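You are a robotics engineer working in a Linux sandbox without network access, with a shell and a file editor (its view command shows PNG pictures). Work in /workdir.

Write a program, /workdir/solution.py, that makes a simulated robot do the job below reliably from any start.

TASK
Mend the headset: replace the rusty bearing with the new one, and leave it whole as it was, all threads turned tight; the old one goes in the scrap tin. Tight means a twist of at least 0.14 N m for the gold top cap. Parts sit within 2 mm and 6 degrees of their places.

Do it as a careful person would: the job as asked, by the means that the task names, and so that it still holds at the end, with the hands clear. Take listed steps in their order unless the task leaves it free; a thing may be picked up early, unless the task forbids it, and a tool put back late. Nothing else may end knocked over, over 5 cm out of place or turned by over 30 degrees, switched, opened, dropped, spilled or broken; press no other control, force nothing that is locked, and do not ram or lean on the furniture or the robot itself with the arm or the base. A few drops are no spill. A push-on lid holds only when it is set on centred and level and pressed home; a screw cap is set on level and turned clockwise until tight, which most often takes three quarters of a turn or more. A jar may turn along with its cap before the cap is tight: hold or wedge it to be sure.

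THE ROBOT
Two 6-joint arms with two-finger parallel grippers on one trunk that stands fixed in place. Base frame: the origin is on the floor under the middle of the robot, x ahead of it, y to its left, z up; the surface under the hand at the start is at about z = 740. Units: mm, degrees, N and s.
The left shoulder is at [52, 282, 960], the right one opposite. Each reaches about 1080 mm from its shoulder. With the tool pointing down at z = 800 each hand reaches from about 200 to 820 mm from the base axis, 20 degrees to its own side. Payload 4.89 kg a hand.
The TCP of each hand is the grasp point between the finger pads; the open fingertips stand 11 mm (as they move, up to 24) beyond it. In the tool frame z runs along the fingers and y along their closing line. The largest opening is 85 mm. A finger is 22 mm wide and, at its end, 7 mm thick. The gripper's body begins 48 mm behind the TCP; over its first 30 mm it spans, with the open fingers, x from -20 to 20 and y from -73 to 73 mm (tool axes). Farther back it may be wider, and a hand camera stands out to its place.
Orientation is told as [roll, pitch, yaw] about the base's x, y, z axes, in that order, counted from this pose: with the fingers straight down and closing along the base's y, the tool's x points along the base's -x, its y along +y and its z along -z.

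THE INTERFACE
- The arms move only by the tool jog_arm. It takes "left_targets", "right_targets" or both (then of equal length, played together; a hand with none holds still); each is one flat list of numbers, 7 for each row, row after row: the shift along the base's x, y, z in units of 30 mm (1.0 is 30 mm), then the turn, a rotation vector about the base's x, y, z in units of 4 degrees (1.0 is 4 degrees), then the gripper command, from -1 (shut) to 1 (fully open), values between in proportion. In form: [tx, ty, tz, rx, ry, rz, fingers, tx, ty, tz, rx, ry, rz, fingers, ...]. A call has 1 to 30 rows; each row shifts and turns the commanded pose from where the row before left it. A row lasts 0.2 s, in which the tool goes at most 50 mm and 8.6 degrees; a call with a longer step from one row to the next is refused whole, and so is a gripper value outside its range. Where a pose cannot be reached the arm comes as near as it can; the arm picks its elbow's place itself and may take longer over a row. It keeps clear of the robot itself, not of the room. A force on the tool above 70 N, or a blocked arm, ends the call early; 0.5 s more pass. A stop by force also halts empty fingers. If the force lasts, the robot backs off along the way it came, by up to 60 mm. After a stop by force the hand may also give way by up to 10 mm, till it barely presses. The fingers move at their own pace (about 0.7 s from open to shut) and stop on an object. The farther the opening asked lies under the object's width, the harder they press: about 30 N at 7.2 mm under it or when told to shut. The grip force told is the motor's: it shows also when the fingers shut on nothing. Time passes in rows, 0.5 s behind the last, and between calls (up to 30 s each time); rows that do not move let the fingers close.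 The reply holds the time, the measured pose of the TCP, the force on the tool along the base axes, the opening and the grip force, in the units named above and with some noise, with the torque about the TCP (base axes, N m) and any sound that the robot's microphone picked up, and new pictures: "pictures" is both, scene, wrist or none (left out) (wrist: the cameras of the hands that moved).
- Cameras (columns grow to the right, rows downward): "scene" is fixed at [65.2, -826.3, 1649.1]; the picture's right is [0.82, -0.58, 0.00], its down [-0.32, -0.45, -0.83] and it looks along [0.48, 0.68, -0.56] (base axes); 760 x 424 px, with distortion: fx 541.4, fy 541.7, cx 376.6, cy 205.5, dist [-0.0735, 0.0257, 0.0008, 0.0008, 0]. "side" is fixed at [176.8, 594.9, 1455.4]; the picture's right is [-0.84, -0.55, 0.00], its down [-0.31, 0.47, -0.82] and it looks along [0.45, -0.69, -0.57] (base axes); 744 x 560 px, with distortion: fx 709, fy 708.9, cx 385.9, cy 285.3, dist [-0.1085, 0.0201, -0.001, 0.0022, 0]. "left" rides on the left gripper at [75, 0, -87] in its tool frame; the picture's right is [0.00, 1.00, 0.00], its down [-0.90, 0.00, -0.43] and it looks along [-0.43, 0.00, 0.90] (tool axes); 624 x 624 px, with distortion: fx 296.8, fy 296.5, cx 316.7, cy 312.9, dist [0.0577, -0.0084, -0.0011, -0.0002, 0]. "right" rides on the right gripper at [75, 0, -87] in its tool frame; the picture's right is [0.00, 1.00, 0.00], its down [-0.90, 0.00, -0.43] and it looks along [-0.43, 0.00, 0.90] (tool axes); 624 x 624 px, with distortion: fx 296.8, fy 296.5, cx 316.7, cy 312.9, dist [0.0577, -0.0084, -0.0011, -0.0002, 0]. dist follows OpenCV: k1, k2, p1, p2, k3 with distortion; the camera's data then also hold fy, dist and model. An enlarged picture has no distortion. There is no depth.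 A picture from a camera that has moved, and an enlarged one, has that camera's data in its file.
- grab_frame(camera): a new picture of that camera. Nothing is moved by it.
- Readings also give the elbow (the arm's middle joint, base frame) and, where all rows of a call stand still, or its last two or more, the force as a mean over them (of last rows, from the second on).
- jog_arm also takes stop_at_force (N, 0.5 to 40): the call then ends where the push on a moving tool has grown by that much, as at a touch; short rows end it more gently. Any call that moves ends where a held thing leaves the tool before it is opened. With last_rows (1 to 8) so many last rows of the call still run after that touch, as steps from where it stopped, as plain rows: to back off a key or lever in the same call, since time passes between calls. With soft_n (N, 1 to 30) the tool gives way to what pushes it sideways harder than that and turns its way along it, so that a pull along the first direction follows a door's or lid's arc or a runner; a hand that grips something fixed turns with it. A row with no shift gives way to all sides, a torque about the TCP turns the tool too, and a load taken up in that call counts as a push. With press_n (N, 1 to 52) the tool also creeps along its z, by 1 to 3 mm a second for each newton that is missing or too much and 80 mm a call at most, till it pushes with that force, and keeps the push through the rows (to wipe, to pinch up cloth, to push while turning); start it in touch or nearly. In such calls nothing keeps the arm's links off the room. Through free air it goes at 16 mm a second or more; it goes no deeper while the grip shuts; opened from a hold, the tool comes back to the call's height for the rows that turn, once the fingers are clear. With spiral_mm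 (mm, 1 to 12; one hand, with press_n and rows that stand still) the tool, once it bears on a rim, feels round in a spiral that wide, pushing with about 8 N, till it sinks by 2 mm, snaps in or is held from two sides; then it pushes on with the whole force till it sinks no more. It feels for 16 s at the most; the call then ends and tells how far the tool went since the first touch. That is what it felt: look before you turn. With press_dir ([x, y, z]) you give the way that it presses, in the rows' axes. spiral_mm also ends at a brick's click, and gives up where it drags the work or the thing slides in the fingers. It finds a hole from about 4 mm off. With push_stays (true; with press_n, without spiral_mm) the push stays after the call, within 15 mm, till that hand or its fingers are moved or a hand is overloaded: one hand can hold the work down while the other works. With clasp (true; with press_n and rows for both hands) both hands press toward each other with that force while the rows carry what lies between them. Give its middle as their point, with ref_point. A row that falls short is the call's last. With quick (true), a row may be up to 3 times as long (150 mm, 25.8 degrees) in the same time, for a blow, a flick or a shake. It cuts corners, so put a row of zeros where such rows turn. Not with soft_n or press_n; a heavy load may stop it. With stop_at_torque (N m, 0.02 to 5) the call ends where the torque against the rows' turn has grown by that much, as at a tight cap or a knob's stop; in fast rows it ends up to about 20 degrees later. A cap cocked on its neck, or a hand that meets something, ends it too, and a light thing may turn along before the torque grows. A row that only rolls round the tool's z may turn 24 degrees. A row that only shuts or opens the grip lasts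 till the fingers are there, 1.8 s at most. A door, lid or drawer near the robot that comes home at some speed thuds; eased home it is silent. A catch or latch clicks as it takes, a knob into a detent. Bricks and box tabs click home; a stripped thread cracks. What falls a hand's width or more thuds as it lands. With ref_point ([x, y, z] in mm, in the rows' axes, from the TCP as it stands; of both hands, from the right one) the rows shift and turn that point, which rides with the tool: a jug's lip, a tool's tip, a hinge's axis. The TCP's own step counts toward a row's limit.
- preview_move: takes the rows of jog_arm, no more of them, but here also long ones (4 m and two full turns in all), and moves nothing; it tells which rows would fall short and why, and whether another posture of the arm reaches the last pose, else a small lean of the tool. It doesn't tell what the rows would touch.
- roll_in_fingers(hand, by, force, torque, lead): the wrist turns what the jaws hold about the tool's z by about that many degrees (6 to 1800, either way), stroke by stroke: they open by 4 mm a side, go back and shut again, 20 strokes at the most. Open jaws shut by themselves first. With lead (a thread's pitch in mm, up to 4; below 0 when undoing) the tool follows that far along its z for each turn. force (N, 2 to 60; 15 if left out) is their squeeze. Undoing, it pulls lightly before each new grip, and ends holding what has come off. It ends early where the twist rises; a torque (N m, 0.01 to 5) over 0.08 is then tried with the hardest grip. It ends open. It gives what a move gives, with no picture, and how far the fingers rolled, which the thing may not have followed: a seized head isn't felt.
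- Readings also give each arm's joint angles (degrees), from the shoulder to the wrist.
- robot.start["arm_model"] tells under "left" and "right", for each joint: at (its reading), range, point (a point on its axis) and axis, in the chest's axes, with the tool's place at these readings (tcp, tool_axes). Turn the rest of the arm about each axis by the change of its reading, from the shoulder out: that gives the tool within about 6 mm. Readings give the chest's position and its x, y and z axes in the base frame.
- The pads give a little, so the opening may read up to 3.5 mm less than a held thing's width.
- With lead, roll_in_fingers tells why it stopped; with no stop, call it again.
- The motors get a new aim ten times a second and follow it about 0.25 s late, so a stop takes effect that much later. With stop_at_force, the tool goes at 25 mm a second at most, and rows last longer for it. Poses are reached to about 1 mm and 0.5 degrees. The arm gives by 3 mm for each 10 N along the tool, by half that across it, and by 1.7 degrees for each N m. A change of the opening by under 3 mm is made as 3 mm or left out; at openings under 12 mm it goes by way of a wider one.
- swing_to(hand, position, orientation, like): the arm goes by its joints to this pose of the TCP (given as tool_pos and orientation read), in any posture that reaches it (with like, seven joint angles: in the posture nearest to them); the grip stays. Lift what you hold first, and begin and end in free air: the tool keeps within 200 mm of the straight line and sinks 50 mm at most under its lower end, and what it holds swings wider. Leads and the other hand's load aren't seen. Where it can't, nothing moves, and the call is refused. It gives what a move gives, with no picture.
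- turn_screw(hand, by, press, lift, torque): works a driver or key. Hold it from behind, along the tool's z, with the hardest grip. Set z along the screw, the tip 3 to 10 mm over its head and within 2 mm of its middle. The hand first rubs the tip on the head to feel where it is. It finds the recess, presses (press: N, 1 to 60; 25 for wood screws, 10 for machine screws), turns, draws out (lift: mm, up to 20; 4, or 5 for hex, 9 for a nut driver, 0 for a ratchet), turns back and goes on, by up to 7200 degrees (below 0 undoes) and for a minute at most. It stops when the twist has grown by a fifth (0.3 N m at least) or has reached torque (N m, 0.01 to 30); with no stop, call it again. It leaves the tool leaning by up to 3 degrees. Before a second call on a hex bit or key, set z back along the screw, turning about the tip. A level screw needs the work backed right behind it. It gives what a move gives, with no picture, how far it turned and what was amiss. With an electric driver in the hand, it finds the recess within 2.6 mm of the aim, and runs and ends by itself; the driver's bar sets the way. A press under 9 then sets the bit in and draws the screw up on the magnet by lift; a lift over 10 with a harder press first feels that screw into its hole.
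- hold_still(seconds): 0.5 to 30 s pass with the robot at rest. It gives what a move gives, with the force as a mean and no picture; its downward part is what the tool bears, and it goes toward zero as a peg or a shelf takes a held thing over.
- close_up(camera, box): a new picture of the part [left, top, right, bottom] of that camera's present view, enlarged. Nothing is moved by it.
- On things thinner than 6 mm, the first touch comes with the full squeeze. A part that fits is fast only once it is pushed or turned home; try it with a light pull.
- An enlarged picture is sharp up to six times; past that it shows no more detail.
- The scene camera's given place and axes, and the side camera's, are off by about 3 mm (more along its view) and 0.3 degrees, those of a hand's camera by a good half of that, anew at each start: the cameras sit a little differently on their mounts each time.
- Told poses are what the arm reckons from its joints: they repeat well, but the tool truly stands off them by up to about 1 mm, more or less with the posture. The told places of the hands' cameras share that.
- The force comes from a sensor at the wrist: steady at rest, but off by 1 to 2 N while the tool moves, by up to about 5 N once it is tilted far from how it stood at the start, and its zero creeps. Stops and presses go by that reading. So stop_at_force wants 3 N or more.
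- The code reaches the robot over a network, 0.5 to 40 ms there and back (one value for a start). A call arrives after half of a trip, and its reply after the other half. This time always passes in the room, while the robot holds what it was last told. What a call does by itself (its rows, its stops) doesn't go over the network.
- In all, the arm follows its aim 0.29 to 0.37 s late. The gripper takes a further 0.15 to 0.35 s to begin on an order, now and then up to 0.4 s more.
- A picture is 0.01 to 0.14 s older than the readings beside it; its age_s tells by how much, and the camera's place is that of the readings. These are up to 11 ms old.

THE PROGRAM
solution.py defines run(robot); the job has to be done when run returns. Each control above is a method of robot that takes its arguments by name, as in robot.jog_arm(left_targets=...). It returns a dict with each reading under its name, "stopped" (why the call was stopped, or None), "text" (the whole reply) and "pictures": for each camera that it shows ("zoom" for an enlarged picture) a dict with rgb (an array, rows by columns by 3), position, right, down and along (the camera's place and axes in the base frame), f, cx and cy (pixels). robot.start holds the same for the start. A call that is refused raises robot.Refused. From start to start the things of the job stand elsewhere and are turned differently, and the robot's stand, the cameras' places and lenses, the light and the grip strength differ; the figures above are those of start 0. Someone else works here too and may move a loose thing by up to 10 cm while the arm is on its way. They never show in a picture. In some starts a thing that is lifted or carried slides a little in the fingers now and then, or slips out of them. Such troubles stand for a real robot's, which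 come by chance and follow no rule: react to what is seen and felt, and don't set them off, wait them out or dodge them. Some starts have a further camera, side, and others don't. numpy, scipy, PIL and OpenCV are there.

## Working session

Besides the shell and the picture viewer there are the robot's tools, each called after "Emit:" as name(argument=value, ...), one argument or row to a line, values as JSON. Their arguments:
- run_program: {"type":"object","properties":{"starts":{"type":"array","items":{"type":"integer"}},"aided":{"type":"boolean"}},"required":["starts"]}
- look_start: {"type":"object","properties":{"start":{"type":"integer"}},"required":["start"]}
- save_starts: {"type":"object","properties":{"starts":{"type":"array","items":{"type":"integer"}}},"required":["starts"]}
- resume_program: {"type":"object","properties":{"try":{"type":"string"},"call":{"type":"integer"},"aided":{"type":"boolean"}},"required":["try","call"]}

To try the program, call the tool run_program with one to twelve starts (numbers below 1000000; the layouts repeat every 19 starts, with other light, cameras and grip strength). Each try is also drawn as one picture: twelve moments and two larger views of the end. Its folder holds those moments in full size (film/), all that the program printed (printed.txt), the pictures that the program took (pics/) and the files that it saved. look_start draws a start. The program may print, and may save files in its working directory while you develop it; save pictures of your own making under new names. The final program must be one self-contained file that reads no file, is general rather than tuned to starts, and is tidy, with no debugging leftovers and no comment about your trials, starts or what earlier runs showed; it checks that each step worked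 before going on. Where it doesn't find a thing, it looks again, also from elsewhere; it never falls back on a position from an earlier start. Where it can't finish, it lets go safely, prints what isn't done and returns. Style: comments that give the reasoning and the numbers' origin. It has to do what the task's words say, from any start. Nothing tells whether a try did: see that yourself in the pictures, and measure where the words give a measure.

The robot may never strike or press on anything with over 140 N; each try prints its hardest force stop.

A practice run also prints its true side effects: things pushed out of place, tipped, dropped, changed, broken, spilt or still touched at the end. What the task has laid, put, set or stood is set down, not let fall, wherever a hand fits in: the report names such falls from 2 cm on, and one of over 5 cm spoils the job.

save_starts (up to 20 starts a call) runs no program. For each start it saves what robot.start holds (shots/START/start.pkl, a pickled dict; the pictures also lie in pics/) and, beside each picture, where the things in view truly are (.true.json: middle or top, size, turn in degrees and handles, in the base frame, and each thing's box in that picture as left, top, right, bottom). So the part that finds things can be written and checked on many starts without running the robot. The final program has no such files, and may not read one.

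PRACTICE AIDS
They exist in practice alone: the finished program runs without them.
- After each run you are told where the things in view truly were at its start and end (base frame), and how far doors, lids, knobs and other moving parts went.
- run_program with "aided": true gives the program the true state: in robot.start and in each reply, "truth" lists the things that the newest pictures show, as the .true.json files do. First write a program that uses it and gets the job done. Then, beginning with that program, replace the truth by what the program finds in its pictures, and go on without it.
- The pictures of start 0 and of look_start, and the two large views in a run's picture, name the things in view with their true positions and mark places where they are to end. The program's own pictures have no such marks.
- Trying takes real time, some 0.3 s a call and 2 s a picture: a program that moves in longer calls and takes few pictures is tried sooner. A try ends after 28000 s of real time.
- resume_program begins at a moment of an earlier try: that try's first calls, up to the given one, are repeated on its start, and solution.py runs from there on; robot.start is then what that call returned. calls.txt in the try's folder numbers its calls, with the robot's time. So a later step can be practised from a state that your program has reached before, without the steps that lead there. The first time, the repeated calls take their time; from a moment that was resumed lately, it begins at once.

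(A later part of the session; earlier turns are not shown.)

```bash
cd /workdir && ls && wc -l main.py && cat main.py | sed -n 1,330p
```

```text
__pycache__
col0.py
col1.py
dims.json
footer.py
lg.sh
lib0.py
lib1.py
main.py
mk.sh
mont.py
ov.py
pics
pm.py
runs
shots
solution.py
start0
t1.py
t2.py
t3.py
t4.py
t5.py
t6.py
t7.py
t8.py
t9.py
v
v1.py
vc.py
vis0.py
1122 main.py
"""Replace the rusty bearing of a bicycle headset.

One arm does the job, guided by its wrist camera and by touch. It unscrews the cap, lays cap, stem,
sleeve and cover on free bench, puts the rusty bearing in the tin and builds the stack up again on
the new bearing. Parts are found by fitting their outlines to colour masks; every height is counted
from a touch on the cap. A part that slips or has been moved is searched for and taken again.

Units are mm, degrees and N. The hand's frame equals the base frame when the fingers point down and
close along y: z runs from the fingers to the wrist and the camera sits on the -x side.
"""
from dataclasses import dataclass

import cv2
import numpy as np
from scipy.spatial.transform import Rotation

AHEAD, LEFT, UP = np.eye(3)
LEVEL = Rotation.identity()


class Failure(Exception):
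    """The job cannot go on."""


class Slipped(Exception):
    """The part has left the fingers, or never came into them."""


# ---------------------------------------------------------------------------------------- geometry

def turn(degrees, axis=UP):
    return Rotation.from_rotvec(degrees * axis, degrees=True)


def wrap(degrees):
    return (degrees + 180) % 360 - 180


def direction(vector):
    return np.degrees(np.arctan2(vector[1], vector[0]))


def apart(a, b):
    """Distance seen from above."""
    return np.hypot(*(a - b)[:2])


def discs(*rings):
    """Points on circles about z, each given as (radius, height)."""
    angles = np.linspace(0, 2 * np.pi, 36, endpoint=False)
    return np.array([(r * np.cos(a), r * np.sin(a), z) for r, z in rings for a in angles])


def box(xs, ys, zs):
    return np.array([(x, y, z) for x in xs for y in ys for z in zs], float)


class Pose:
    def __init__(self, place, attitude=LEVEL):
        self.place, self.attitude = np.array(place, float), attitude
        self.matrix = attitude.as_matrix()
        self.axis = self.matrix[:, 2]

    def __mul__(self, other):
        return Pose(self.apply(other.place), self.attitude * other.attitude)

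    def inv(self):
        return Pose(-self.place @ self.matrix, self.attitude.inv())

    def apply(self, points):
        return self.place + points @ self.matrix.T

    def shifted(self, by):
        return Pose(self.place + by, self.attitude)

    def at_height(self, z):
        return self.shifted((z - self.place[2]) * UP)

    @property
    def tilt(self):
        return np.degrees(np.arccos(np.clip(self.axis[2], -1, 1)))

    @property
    def yaw(self):
        """The turn about z that remains when the tilt is undone."""
        _, _, z, w = self.attitude.as_quat()
        return wrap(2 * direction((w, z)))


def angle(a, b):
    """Between the attitudes of two poses."""
    return np.degrees((a.attitude * b.attitude.inv()).magnitude())


# --------------------------------------------------------------------------------------- the parts

class Shape:
    """What shows of a thing in its colour: convex bodies, less what is seen through all `bore` discs."""

    def __init__(self, colour, bodies, bore=()):
        self.colour, self.bodies, self.bore = colour, bodies, bore
        self.points = np.vstack(bodies)
        self.middle = (self.points.min(0) + self.points.max(0)) / 2
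        self.radius = np.hypot(*(self.points - self.middle)[:, :2].T).max()


def ring(colour, radius, bore, *heights):
    return Shape(colour, [discs(*((radius, z) for z in heights))], [discs((bore, z)) for z in heights])


@dataclass(frozen=True, eq=False)
class Part:
    name: str
    shape: Shape   # about the middle of the part's own axis
    width: float   # between the jaws
    half: float    # half its height
    seat: float    # height of its middle over the bench when it is fitted
    bite: float    # height of the fingertips over its middle when it is held
    rests: tuple   # (tilt, height of its middle) for each way it can lie


# The sizes are those of the real parts, measured in pictures from the side and between the jaws.
# The fingertips stay 3 mm over the cap's lower edge, or they would drag the stem round with it.
CAP = Part('gold top cap', Shape('gold', [discs((17, -1.2), (17, 7.7), (14.5, 9.7))]),
           34, 9.7, 184.4, 1.8, ((0, 9.7), (29, 9.3)))
# The stem: collar, arm (along -x), handlebar clamp and pinch lug.
STEM = Part('stem', Shape('black', [discs((18, -19.5), (18, 19.5)),
                                    turn(90, LEFT).apply(discs((14.2, -17), (14.2, -60))),
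                                    turn(90, AHEAD).apply(discs((19.3, -20), (19.3, 20))) - 70 * AHEAD,
                                    box((15, 26), (-8, 8), (-17, 17))]),
            36.5, 20, 163, -15, ((0, 20), (90, 19)))
SLEEVE = Part('red sleeve', ring('red', 17.05, 14.75, -7.5, 7.5), 34.2, 7.5, 135.5, -6.3, ((0, 7.5), (90, 17)))
# The glossy cover's walls mirror the bench; only its cone and top, which mirror the ceiling, stand out.
COVER = Part('bearing cover', Shape('grey', [discs((22.7, 0.4), (17.3, 5.7))], [discs((14.6, 5.7))]),
             45.4, 5.7, 122.3, -4.7, ((0, 5.7),))
# A bearing sinks halfway into the head tube, so it is held by its top. The new one shows its blue seal.
RUSTY = Part('rusty bearing', ring('rust', 20.5, 16, -4, 4), 41, 4, 115, -2.8, ((0, 4),))
NEW = Part('new bearing', ring('seal', 19.7, 17.6, 4), 41, 4, 115, -1, ((0, 4),))

TIN = Shape('tin', [np.vstack([discs((9, 0), (9, 28)) + c for c in box((-46, 46), (-33.5, 33.5), (0,))])])
TIN_WALLS = np.array([(-52.5, -40, 28), (52.5, -40, 28), (52.5, 40, 28), (-52.5, 40, 28)])
TIN_FLOOR = 4
BENCH = 740                            # as the task tells it; the touch on the cap then corrects it
TUBE_TOP, TUBE_RADIUS = 115, 23.5      # over the bench
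STEERER_TOP, STEERER_WIDTH = 180, 28.6
PITCH = 1.0                            # of the cap's thread, which is some four and a half turns long
TIGHT, TIGHT_AIM = 0.14, 0.24          # N m: what is asked, and with room for the sensor's error


# ---------------------------------------------------------------------------------------- the hand

REACH, WRIST = 920, 242   # from the arm's model: shoulder to wrist when stretched, and wrist to TCP
STROKE = 330              # of the last joint's 350 degrees
LEANS = (-30, 60)         # beyond these the camera, or the gripper's body, would meet the bench
TOUCH_GIVE = 1.3          # fingers and pads give this much before a touch is felt


def fingertip(opening):
    """How far the fingertips stand beyond the TCP: they swing on 57 mm links, from 11 mm when wide open."""
    return np.sqrt(57.13 ** 2 - (opening / 2 - 4.93) ** 2) - 32.04


def hand_balls(opening):
    """Rows of (x, y, z, radius) that fill fingers, knuckles, body, wrist and camera."""
    finger = [(-7.5, 3.5, 3.5, 3.5), (7.5, 3.5, 3.5, 3.5), (-6, 6, 20, 6), (6, 6, 20, 6),
              (0, 11, 38, 11), (0, 13, 65, 18)]
    return np.array([(x, side * (opening / 2 + y), z - fingertip(opening), r)
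                     for x, y, z, r in finger for side in (-1, 1)]
                    + [(0, 0, 85, 38), (0, 0, 130, 45), (0, 0, 190, 48), (0, 0, WRIST, 58), (-75, 0, 100, 32)])


def hand_outline(opening):
    """Convex bodies that cover what the wrist camera sees of its own gripper."""
    w, tip = opening / 2, fingertip(opening)
    bodies = [box((-22, 60), (-60, 60), (42, 52))]
    for side in (-1, 1):
        bodies.append(box((-13, 30), (side * (w - 1), side * (w + 10)), (-tip - 1.5, 15)))
        bodies.append(np.vstack([box((-16, 30), (side * (w - 1), side * (w + 22)), (16 - tip,)),
                                 box((-23, 30), (side * min(w - 1, 12), side * 80), (52,))]))
    return bodies


# ------------------------------------------------------------------------------------------ vision

# Colours are told by u = log(red / green), v = log(blue / green) and l = log(green), each less the
# value for the bench's wood, which takes out exposure and colour cast. Typical (u, v): cap (0.13, -0.97),
# sleeve (1.33, -0.18), tin (0.8, 0.22), black parts (-0.13, 0.3), rust (0.35, -0.05), seal (-0.73, 0.88),
# or (-0.23, 0.5) from afar, head tube (-0.66, 0.25), its blue plate (-0.55, 0.53), green mat (-0.33, 0.18).
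COLOURS = {
    'gold': lambda u, v, l: (v < -0.45) & (u < 0.55),
    'red': lambda u, v, l: (u > 0.55) & (u - 2.5 * v > 0.65),
    'tin': lambda u, v, l: (u > 0.45) & (u - 2.5 * v < 0.65),
    'black': lambda u, v, l: ((v > 0.13) | (l < -2.2)) & (u > -0.3) & (u < 0.15) & (l < -0.15),
    'grey': lambda u, v, l: (v > 0.15) & (u > -0.3) & (u < 0.15) & (l < -0.15),
    'rust': lambda u, v, l: (u > -0.05) & (u < 0.52) & (u + v > 0.15) & (l < -0.6),
    'seal': lambda u, v, l: (v > 0.44) & (v > 0.28 - 0.65 * u) & (l > -1.9),
    'stand': lambda u, v, l: (u < -0.44) & (v > 0.1),
    'bench': lambda u, v, l: (np.hypot(u, v) < 0.13) | (np.hypot(u + 0.33, v - 0.18) < 0.1),
}
RECOGNISED = 0.7   # agreement of outline and mask: above 0.85 for a part in plain view


def tones(rgb):
    red, green, blue = np.log(cv2.GaussianBlur(rgb.astype(np.float32), (0, 0), 0.8) + 6).transpose(2, 0, 1)
    return np.dstack([red - green, blue - green, green])


def wood_tone(rgb):
    """The median of all that is bright and yellowish brown."""
    pixels = tones(rgb).reshape(-1, 3)
    u, v, l = pixels.T
    return np.median(pixels[(u > 0) & (u < 0.45) & (v < -0.2) & (v > -0.65) & (l > 4)], axis=0)


def lens(picture):
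    return np.array([[picture['f'], 0, picture['cx']], [0, picture.get('fy', picture['f']), picture['cy']], [0, 0, 1]])


class Camera:
    def __init__(self, matrix, pose):
        self.focal, self.eye, self.rays = matrix[0, 0], pose.place, matrix @ pose.matrix.T

    def project(self, points):
        q = (points - self.eye) @ self.rays.T
        return q[..., :2] / np.maximum(q[..., 2:], 10)

    def along_sight(self, point, z):
        """Where the line of sight through a point is at height z."""
        return self.eye + (point - self.eye) * (z - self.eye[2]) / (point[2] - self.eye[2])

    def pixels_per_mm(self, point):
        return self.focal / np.linalg.norm(point - self.eye)


class View(Camera):
    """A picture without distortion. Pixels on the `hidden` bodies count neither for nor against a part."""
    CELL = 2   # mm in a plan

    def __init__(self, picture, pose, wood, hidden):
        super().__init__(lens(picture), pose)
        rgb = picture['rgb']
        if 'dist' in picture:
            rgb = cv2.undistort(rgb, lens(picture), np.array(picture['dist']))
        self.tones = tones(rgb) - wood
        self.clear = np.ones(rgb.shape[:2], np.uint8)
        for body in hidden:
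            cv2.fillConvexPoly(self.clear, cv2.convexHull(self.project(body).round().astype(np.int32)), 0)

    def mask(self, colour):
        mask = COLOURS[colour](*self.tones.transpose(2, 0, 1)).astype(np.uint8)
        if colour == 'tin':   # its lettering, and whatever lies in it, belong to it
            cv2.drawContours(mask, cv2.findContours(mask, cv2.RETR_EXTERNAL, cv2.CHAIN_APPROX_SIMPLE)[0], -1, 1, -1)
        return (mask if colour == 'seal' else cv2.medianBlur(mask, 5)) * self.clear

    def sample(self, image, points):
        return cv2.remap(image.astype(np.float32), self.project(points).astype(np.float32), None, cv2.INTER_LINEAR)

    def share(self, colour, points):
        return self.sample(self.mask(colour), points[None]).mean()

    def patches(self, shape, near, within):
        """Places at the height of `near` where a patch of the shape's colour and size stands out, best first."""
        steps = np.arange(-within - 2 * shape.radius, within + 2 * shape.radius, self.CELL)
        cells = near + np.dstack([*np.meshgrid(steps, steps), np.zeros((len(steps),) * 2)])
        plan = self.sample(self.mask(shape.colour), cells)
        size = int(1.6 * shape.radius / self.CELL)
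        out = np.hypot(*np.mgrid[-size:size + 1, -size:size + 1]) * self.CELL / shape.radius
        inside, around = out < 1.1, (out > 1.25) & (out < 1.6)
        score = cv2.GaussianBlur(cv2.filter2D(plan, -1, inside / inside.sum() - around / around.sum()), (0, 0), 2)
        peaks = (score == cv2.dilate(score, np.ones((size, size)))) & (score > 0.03)
        return [p for p in cells[peaks][np.argsort(-score[peaks])] if apart(p, near) < within]


class Window:
    """The piece of a view round a shape, as a coarse grid on which the shape can be drawn quickly."""
    SIZE = 72
    GRID = np.mgrid[:SIZE, :SIZE][::-1].reshape(2, -1).astype(np.float32)

    def __init__(self, view, shape, pose):
        self.view, self.shape = view, shape
        pixels, per_mm = view.project(pose.apply(shape.points)), view.pixels_per_mm(pose.place)
        self.cell = (np.ptp(pixels, axis=0).max() + 30 * per_mm) / self.SIZE
        self.origin = (pixels.min(0) + pixels.max(0) - self.SIZE * self.cell) / 2
        self.mm = self.cell / per_mm
        at = (self.GRID.T * self.cell + self.origin).astype(np.float32).reshape(self.SIZE, self.SIZE, 2)
        clear, seen = (cv2.remap(cv2.GaussianBlur(image.astype(np.float32), (0, 0), self.cell / 2), at, None,
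                                 cv2.INTER_LINEAR) for image in (view.clear, view.mask(shape.colour)))
        self.clear = clear > 0.97
        self.seen = seen * self.clear

    def outside(self, pose):
        """How many cells each cell lies outside the shape's outline; negative inside."""
        def distance(body):
            corners = (self.view.project(pose.apply(body)) - self.origin) / self.cell
            hull = cv2.convexHull(corners.astype(np.float32))[:, 0]
            normals = (np.roll(hull, -1, 0) - hull)[:, ::-1] * np.float32([1, -1])
            normals /= np.linalg.norm(normals, axis=1, keepdims=True) + 1e-9
            return (normals @ self.GRID - (normals * hull).sum(1, keepdims=True)).max(0)

        outside = np.min([distance(body) for body in self.shape.bodies], axis=0)
        if self.shape.bore:
            outside = np.maximum(outside, -np.max([distance(end) for end in self.shape.bore], axis=0))
        return outside.reshape(self.SIZE, self.SIZE)

    def misfit(self, pose, blur):
        drawn = (0.5 - 0.5 * np.tanh(self.outside(pose) / 0.7)) * self.clear
        return cv2.GaussianBlur(drawn - self.seen, (0, 0), blur).ravel()

    def agreement(self, pose):
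        """Overlap of outline and mask, from 0 to 1; it falls off once half of the outline is hidden."""
        outside = self.outside(pose)
        drawn, seen = (outside < 0) & self.clear, (self.seen > 0.5) & (outside * self.mm < 6)
        return 2 * (drawn & seen).sum() / max(drawn.sum() + seen.sum(), (outside < 0).sum(), 1)


def fit(view, shape, pose, free, frame=LEVEL):
    """Move a shape onto its mask by damped least squares, from blurred to sharp; returns (pose, agreement).

    `free` names the ways it may move: along (x, y, z) and about (a, b, c) the axes of `frame`.
    """
    window = Window(view, shape, pose)
    # Two degrees move a part's rim about as far as a millimetre does.
    ways = np.kron(np.diag([1, 2]), frame.as_matrix().T)[['xyzabc'.index(way) for way in free]]

    def moved(step):
        return Pose(pose.place + step[:3], Rotation.from_rotvec(step[3:], degrees=True) * pose.attitude)

    for blur in (3, 1, 0.3):
        for _ in range(10):
            misfit = window.misfit(pose, blur)
```

```bash
cd /workdir && sed -n 330,720p main.py
```

```text
            misfit = window.misfit(pose, blur)
            slopes = np.array([window.misfit(moved(0.2 * way), blur) - misfit for way in ways]) / 0.2
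            normal = slopes @ slopes.T
            step = -np.linalg.solve(normal + (1e-3 * blur * normal.trace() + 1e-6) * np.eye(len(ways)), slopes @ misfit)
            pose = moved(step / max(1, np.abs(step).max() / 5) @ ways)
            if np.abs(step).max() < 0.1 * blur:
                break
    return pose, window.agreement(pose)


def best_fit(view, shape, poses, free):
    return max((fit(view, shape, pose, free) for pose in poses), key=lambda found: found[1])


# ----------------------------------------------------------------------------------------- the arm

class Arm:
    def __init__(self, robot, side):
        self.robot, self.side, self.reply = robot, side, robot.start
        model, picture = robot.start['arm_model'][side], robot.start['pictures'][side]
        self.shoulder = np.add(robot.start['chest position'], model['point'][0])
        self.roll_sense = np.sign(model['axis'][-1][2])
        self.lens, self.size = lens(picture), picture['rgb'].shape[1::-1]
        axes = np.transpose([picture['right'], picture['down'], picture['along']])
        self.mount = self.pose.inv() * Pose(picture['position'], Rotation.from_matrix(axes))
        self.wood = wood_tone(picture['rgb'])
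        self.aim = self.pose   # the commanded pose, from which rows count
        self.fingers = 1.0
        self.load = None   # the opening at which a part is held

    def read(self, name):
        return np.array(self.reply[f'{self.side}_{name}'], float)

    @property
    def pose(self):
        return Pose(self.read('tool_pos'), Rotation.from_euler('xyz', self.read('orientation'), degrees=True))

    @property
    def opening(self):
        return float(self.read('gripper_width'))

    @property
    def wound(self):
        """How far the last joint has turned the hand anticlockwise from the middle of its range."""
        return self.roll_sense * self.read('joint angles')[-1]

    def bearing(self, place):
        """Roughly the hand's yaw at this place when the last joint is in the middle of its range."""
        return direction(place - self.shoulder)

    def spare_reach(self, pose):
        return REACH - np.linalg.norm(pose.apply(WRIST * UP) - self.shoulder)

    def within_reach(self, pose):
        """The pose, drawn toward the shoulder at the same height if it is too far out."""
        while self.spare_reach(pose) < 0:
            pose = pose.shifted(turn(self.bearing(pose.place)).apply(-2 * AHEAD))
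        return pose

    def play(self, rows, **options):
        """Run rows of (shift in mm, turn in degrees); returns whether they were stopped."""
        for first in range(0, len(rows), 30):
            targets = []
            for row in rows[first:first + 30]:
                targets += [*(row / (30, 30, 30, 4, 4, 4)).tolist(), self.fingers]
                self.aim = Pose(self.aim.place + row[:3], Rotation.from_rotvec(row[3:], degrees=True) * self.aim.attitude)
            self.reply = self.robot.jog_arm(**{f'{self.side}_targets': targets}, **options)
            stopped, error = self.reply['stopped'], self.pose.place - self.aim.place
            if stopped or 'press_n' in options or np.linalg.norm(error) > 8 or angle(self.pose, self.aim) > 2:
                self.aim = self.pose
            elif np.linalg.norm(self.read('contact_force')) < 2.5:
                # The joints stick, so each move ends some 0.3 mm off by chance: believe only a part of the error.
                self.aim = self.aim.shifted(0.4 * error)
            if self.load and (self.opening < self.load - 4 or 'left the tool' in (stopped or '')):
                self.load = None
                raise Slipped
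            if stopped:
                return True
        return False

    def rest(self, rows=2, **options):
        return self.play([np.zeros(6)] * rows, **options)

    def move(self, *goals, step=40, **options):
        """Go through the poses on straight lines, turning whichever way keeps the last joint in range."""
        def coordinates(pose, wound=0):
            middle = self.bearing(pose.place) + wound
            lean = (pose.attitude * turn(-pose.yaw)).as_rotvec(degrees=True)
            return np.r_[pose.place, lean, middle + wrap(pose.yaw - middle)]

        last, start, rows = self.aim, coordinates(self.aim, self.wound), []
        for goal in goals:
            # Sticking joints overshoot a turn of under half a degree, so it is left out.
            end = coordinates(goal) if angle(goal, last) > 0.5 else np.r_[goal.place, start[3:]]
            way = np.abs(end - start)
            count = max(np.linalg.norm(way[:3]) / step, (np.linalg.norm(way[3:6]) + way[6]) / 8)
            for at in np.linspace(start, end, int(count) + 2)[1:]:
                pose = Pose(at[:3], Rotation.from_rotvec(at[3:6], degrees=True) * turn(at[6]))
                rows.append(np.r_[pose.place - last.place, (pose.attitude * last.attitude.inv()).as_rotvec(degrees=True)])
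                last = pose
            start = end
        return self.play(rows, **options)

    def shift(self, by, **options):
        return self.move(self.aim.shifted(by), **options)

    def feel_down(self, expected, beyond, force=4):
        """Sink till something is touched: briskly to 5 mm over the expected height, then at 7 mm a second."""
        pose = self.aim
        if pose.place[2] > expected + 6 and self.move(pose.at_height(expected + 5), step=5, stop_at_force=force + 4):
            return True
        return self.move(pose.at_height(expected - beyond), step=1.5, stop_at_force=force)

    def roll(self, degrees, pitch=0.0, step=23.9, **options):
        """Turn about the vertical, rising or sinking with a thread of that pitch."""
        count = int(abs(degrees) / step) + 1
        return self.play([np.r_[0, 0, pitch / 360, 0, 0, 1] * degrees / count] * count, **options)

    def wind_to(self, degrees):
        self.roll(degrees - self.wound)

    def open_to(self, opening):
        self.load = None
        fingers = opening / 42.5 - 1
        if fingers != self.fingers:
            self.fingers = fingers
            self.rest(1)

    def grip(self, width):
        self.open_to(0)
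        if not -4 < self.opening - width < 3:   # the pads give by up to 3.5 mm
            raise Slipped
        self.load = self.opening

    def view(self, picture, hidden=()):
        hand = self.pose
        return View(picture, hand * self.mount, self.wood, [*map(hand.apply, hand_outline(self.opening)), *hidden])

    def look(self, hidden=()):
        return self.view(self.robot.grab_frame(camera=self.side)['pictures'][self.side], hidden)

    def look_at(self, place, radius, hidden=()):
        """An enlarged view of that much room round a place."""
        camera = Camera(self.lens, self.pose * self.mount)
        half = np.clip(1.2 * radius * camera.pixels_per_mm(place), 52, min(self.size) / 2)
        middle = np.clip(camera.project(place), half, np.subtract(self.size, half))
        reply = self.robot.close_up(camera=self.side, box=[int(edge) for edge in (*(middle - half), *(middle + half))])
        return self.view(reply['pictures']['zoom'], hidden)


# ----------------------------------------------------------------------------------------- the job

ATTEMPTS = 6
HOVER = 45   # the hand looks at a part from this far back; it also clears the tin's 28 mm walls


class Job:
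    def __init__(self, robot):
        self.arms = [Arm(robot, side) for side in ('left', 'right')]
        self.arm = None
        self.foot = None      # where the steerer's axis meets the bench
        self.heading = 0.0    # the stem's yaw as it was found
        self.stack = [RUSTY, COVER, SLEEVE, STEM, CAP]
        self.loose = {}       # the last known pose of each part that is neither fitted nor held
        self.tin = None
        self.spots = []       # bare places on the bench
        self.grip = None      # the held part's pose in the hand

    @property
    def bench(self):
        return self.foot[2]

    @property
    def facing(self):
        """The hand's yaw at the headset: the jaws close across the stem, the camera is on the robot's side."""
        return wrap(2 * self.heading) / 2

    @property
    def stack_top(self):
        return self.stack[-1].seat + self.stack[-1].half if self.stack else TUBE_TOP

    def seated(self, part):
        return Pose(self.foot + part.seat * UP, turn(self.heading))

    def on_axis(self, tip_height, opening):
        """The hand over the steerer, its fingertips that high over the bench."""
        return Pose(self.foot + (tip_height + fingertip(opening)) * UP, turn(self.facing))

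    def tip_height(self):
        return self.arm.pose.place[2] - fingertip(self.arm.opening) - self.bench

    # ---- keeping clear

    def known_bodies(self, but=None):
        """The headset and the loose parts, as convex bodies."""
        poses = {**{part: self.seated(part) for part in self.stack}, **self.loose}
        return [self.foot + discs((TUBE_RADIUS, 0), (TUBE_RADIUS, TUBE_TOP)),
                self.foot + discs((STEERER_WIDTH / 2 + 1, TUBE_TOP), (STEERER_WIDTH / 2 + 1, STEERER_TOP + 1))] + [
            pose.apply(1.08 * body) for part, pose in poses.items() if part is not but for body in part.shape.bodies]

    def obstacles(self, but=None):
        """Rows of (x, y, top, radius): posts standing on the bench that fill all that is known."""
        posts = [(*(body.min(0) + body.max(0))[:2] / 2, body[:, 2].max(), np.hypot(*np.ptp(body, axis=0)[:2]) / 2.6)
                 for body in self.known_bodies(but)]
        if self.tin:
            corners = self.tin.apply(TIN_WALLS)
            posts += [(*point, 3) for a, b in zip(corners, np.roll(corners, 1, 0)) for point in np.linspace(a, b, 16)]
        return np.array(posts)

    def choose(self, part, options, room):
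        """Of (cost, hand pose, opening), the cheapest that is in reach and leaves `room` round the hand."""
        posts, best, least = self.obstacles(but=part), None, np.inf
        for cost, hand, opening in sorted(options, key=lambda option: option[0]):
            if cost >= least:
                break
            balls = hand_balls(opening)
            if self.arm.load:
                balls = np.vstack([balls, np.c_[self.grip.apply(part.shape.points[::6]), np.zeros(len(part.shape.points[::6]))]])
            gaps = hand.apply(balls[:, :3])[:, None] - posts[:, :3]
            beside, above = np.hypot(gaps[..., 0], gaps[..., 1]) - posts[:, 3], gaps[..., 2]
            clearance = (np.maximum(beside, above) - balls[:, 3:]).min()
            reach = min(self.arm.spare_reach(pose) for pose in (hand, hand.shifted(HOVER * hand.axis)))
            cost += 2 * max(0, room - clearance) + 20 * max(0, 2 - clearance) + 20 * max(0, 4 - reach)
            if cost < least and abs(wrap(hand.yaw - self.arm.bearing(hand.place))) < 145:
                best, least = (hand, opening), cost
        if best is None or self.arm.spare_reach(best[0]) < 0:
            raise Failure(f'the {part.name} is out of reach')
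        return best

    def travel(self, goal, part=None):
        """Go up, across and down, with the fingers and any held part passing 10 mm over the headset."""
        arm, start = self.arm, self.arm.aim
        hang = fingertip(0)
        if part:
            hang = max([hang] + [hand.place[2] - self.lowest(part, hand) for hand in (start, goal)])
        cruise = self.bench + max(self.stack_top, STEERER_TOP) + 10 + hang
        via = [pose.at_height(cruise) for pose in (start, goal) if pose.place[2] < cruise]
        if apart(start.place, goal.place) < 8 and angle(start, goal) < 8:
            via = []
        if arm.move(*map(arm.within_reach, via + [goal])):
            raise Failure('the arm met something on its way')

    def lowest(self, part, hand):
        """The height of the held part's lowest point."""
        solid = np.vstack([part.shape.points, discs((3 if part is CAP else 16, -part.half))])
        return (hand * self.grip).apply(solid)[:, 2].min()

    # ---- finding things

    def lookouts(self):
        """Views of the bench: those of the start, then from farther and farther out with the hands tipped ahead."""
        for arm in self.arms:
            yield arm, arm.view(arm.robot.start['pictures'][arm.side])
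        for x, y in ((420, 330), (600, 250), (450, 600)):
            for arm in self.arms:
                arm.move(Pose((x, np.copysign(y, arm.shoulder[1]), 1180), turn(-20, LEFT)))
                yield arm, arm.look()

    def find_headset(self):
        """The cap is the gold disc that has a green tube under it."""
        for arm, view in self.lookouts():
            for place in view.patches(CAP.shape, np.array([650, 0, BENCH + CAP.seat]), 700)[:6]:
                cap, agreement = fit(view, CAP.shape, Pose(place), 'xy')
                foot = cap.place - CAP.seat * UP
                if agreement > RECOGNISED and view.share('stand', foot + discs((15, 0), (30, 0), (12, 50))) > 0.2:
                    self.foot = foot
                    return
        raise Failure('the headset is nowhere to be seen')

    def engage(self, places):
        """Work with the arm that has most reach to spare at these places; the other stands aside."""
        self.arm, idle = sorted(self.arms, key=lambda arm: -min(arm.spare_reach(Pose(place)) for place in places))
        for arm in (idle, self.arm):
            if arm.aim.place[2] < self.bench + 300:
                arm.move(arm.within_reach(arm.aim.at_height(self.bench + 310)))
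        idle.move(Pose((380, np.copysign(560, idle.shoulder[1]), 1200)))

    def stations(self, place):
        """Wide views of a place from several sides, so that the headset cannot hide the same spot in all."""
        for offset in ((-20, 0), (-20, -140), (-20, 140), (-170, 0), (90, 0)):
            self.travel(Pose(np.r_[place[:2] + offset, self.bench + 310]))
            yield self.arm.look(self.known_bodies())

    def survey(self):
        """Find the stem's heading, bare bench, the tin and the new bearing; then settle which arm works."""
        self.engage([self.on_axis(self.stack_top, 0).place])
        self.travel(Pose(self.foot + (-110, 0, 310)))
        view = self.arm.look_at(self.seated(STEM).place, 110)
        cap, _ = fit(view, CAP.shape, self.seated(CAP), 'xy')
        self.foot = cap.place - CAP.seat * UP
        stem, agreement = best_fit(view, STEM.shape, [Pose(self.seated(STEM).place, turn(yaw))
                                                      for yaw in range(0, 360, 30)], 'c')
        if agreement < RECOGNISED:
            raise Failure('the stem is not on the headset')
        self.heading = stem.yaw
        self.find_spots(self.arm.look())
        self.find_tin(self.foot)
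        self.loose[NEW] = next(self.search(NEW, self.foot), None)
        if not self.loose[NEW]:
            raise Failure('the new bearing is nowhere to be seen')
        # The hand may lean for the tin, which gains it some 90 mm.
        self.engage([self.on_axis(self.stack_top + 10, 0).place, self.loose[NEW].place + 60 * UP,
                     self.tin.place + turn(direction(self.tin.place)).apply(-90 * AHEAD)])

    def find_spots(self, view):
        """Bare bench is wood or mat without the sharp edges that peg boards of the same wood have."""
        light = view.tones[..., 2]
        edges = np.abs(light - cv2.GaussianBlur(light, (0, 0), 4)) > 0.15
        bare = view.mask('bench') * ~edges
        patch = discs(*((radius, 0) for radius in range(4, 44, 3)))
        for radius in (150, 190, 230):
            for angle in range(90, 271, 15):
                spot = self.foot + turn(angle).apply(radius * AHEAD)
                if view.sample(bare, (spot + patch)[None]).mean() > 0.97:
                    self.spots.append(spot)
        if len(self.spots) < 4:
            raise Failure('there is no bare bench to lay the parts on')

    def see_tin(self, place):
        view = self.arm.look_at(place, 110)
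        tin, agreement = best_fit(view, TIN, [Pose(np.r_[place[:2], self.bench], turn(yaw))
                                              for yaw in range(0, 180, 45)], 'xyc')
        if agreement > 0.92:   # a red cloth of about its size comes up to 0.88
            self.tin = tin
        return agreement > 0.92

    def find_tin(self, near):
        for view in self.stations(near):
            if any(self.see_tin(place) for place in view.patches(TIN, np.r_[near[:2], self.bench + 14], 330)[:3]):
                return
        raise Failure('the scrap tin is nowhere to be seen')

    def recognise(self, part, place):
        """The pose of a part that lies about here, and the agreement: each way it can rest is tried."""
        shape = part.shape
        view = self.arm.look_at(place, shape.radius + 25, self.known_bodies(but=part))
        fits = []
        for tilt, height in part.rests:
            for yaw in range(0, 360, 45) if tilt % 180 or part is STEM else (0,):
                attitude = turn(yaw) * turn(tilt, AHEAD)
                start = Pose(place - attitude.apply(shape.middle), attitude)
                pose, agreement = fit(view, shape, start, 'xyzc')
                if abs(pose.place[2] - self.bench - height) < 3:   # on the bench, whose height is known better
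                    pose, agreement = fit(view, shape, pose.at_height(self.bench + height), 'xyc')
                fits.append((agreement - 0.02 * (tilt > 0), pose))
        agreement, pose = max(fits, key=lambda found: found[0])
        propped, better = fit(view, shape, pose, 'xyzabc')
        if better > agreement + 0.05:
            pose, agreement = propped, better
        # Nothing lies in the bench, nor higher than the pegs unless it is on top of the headset.
        height = pose.apply(shape.points)[:, 2].min() - self.bench
        return pose, agreement * (-6 < height < 45 or apart(pose.place, self.foot) < 25)

    def search(self, part, near):
        """Poses at which the part may lie. Like parts of other jobs stand farther off, so near comes first."""
        for within, needed in ((220, RECOGNISED), (450, 0.85)):
            for view in self.stations(near):
                for place in view.patches(part.shape, np.r_[near[:2], self.bench + 2 * part.half], within)[:4]:
                    pose, agreement = self.recognise(part, place)
                    if agreement > needed:
                        yield pose

    def locate(self, part):
        """Hover over a loose part and return its pose, checked from close by."""
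        def guesses():
            yield last_seen
            yield from self.search(part, last_seen.place)

        last_seen = self.loose.pop(part)
        for guess in guesses():
            for _ in range(3):
                hand, opening = self.plan_grasp(part, guess)
                self.arm.open_to(opening)
                self.travel(hand.shifted(HOVER * hand.axis))
                pose, agreement = self.recognise(part, guess.apply(part.shape.middle))
                if agreement < RECOGNISED:
                    break
                if np.linalg.norm(pose.place - guess.place) < 6:
                    return pose
                guess = pose
        raise Failure(f'the {part.name} is nowhere to be seen')

    def gauge_headset(self):
        """Find the steerer's axis and the bench's height as the arm itself reckons them.

        A camera that sits off its told place shifts the cap one way in the first view and the other way
        after half a turn of the hand. That gives both the axis and the camera's place.
        """
        arm, sightings = self.arm, []
        arm.open_to(0)
        self.travel(self.on_axis(self.stack_top + 16, 0))
```

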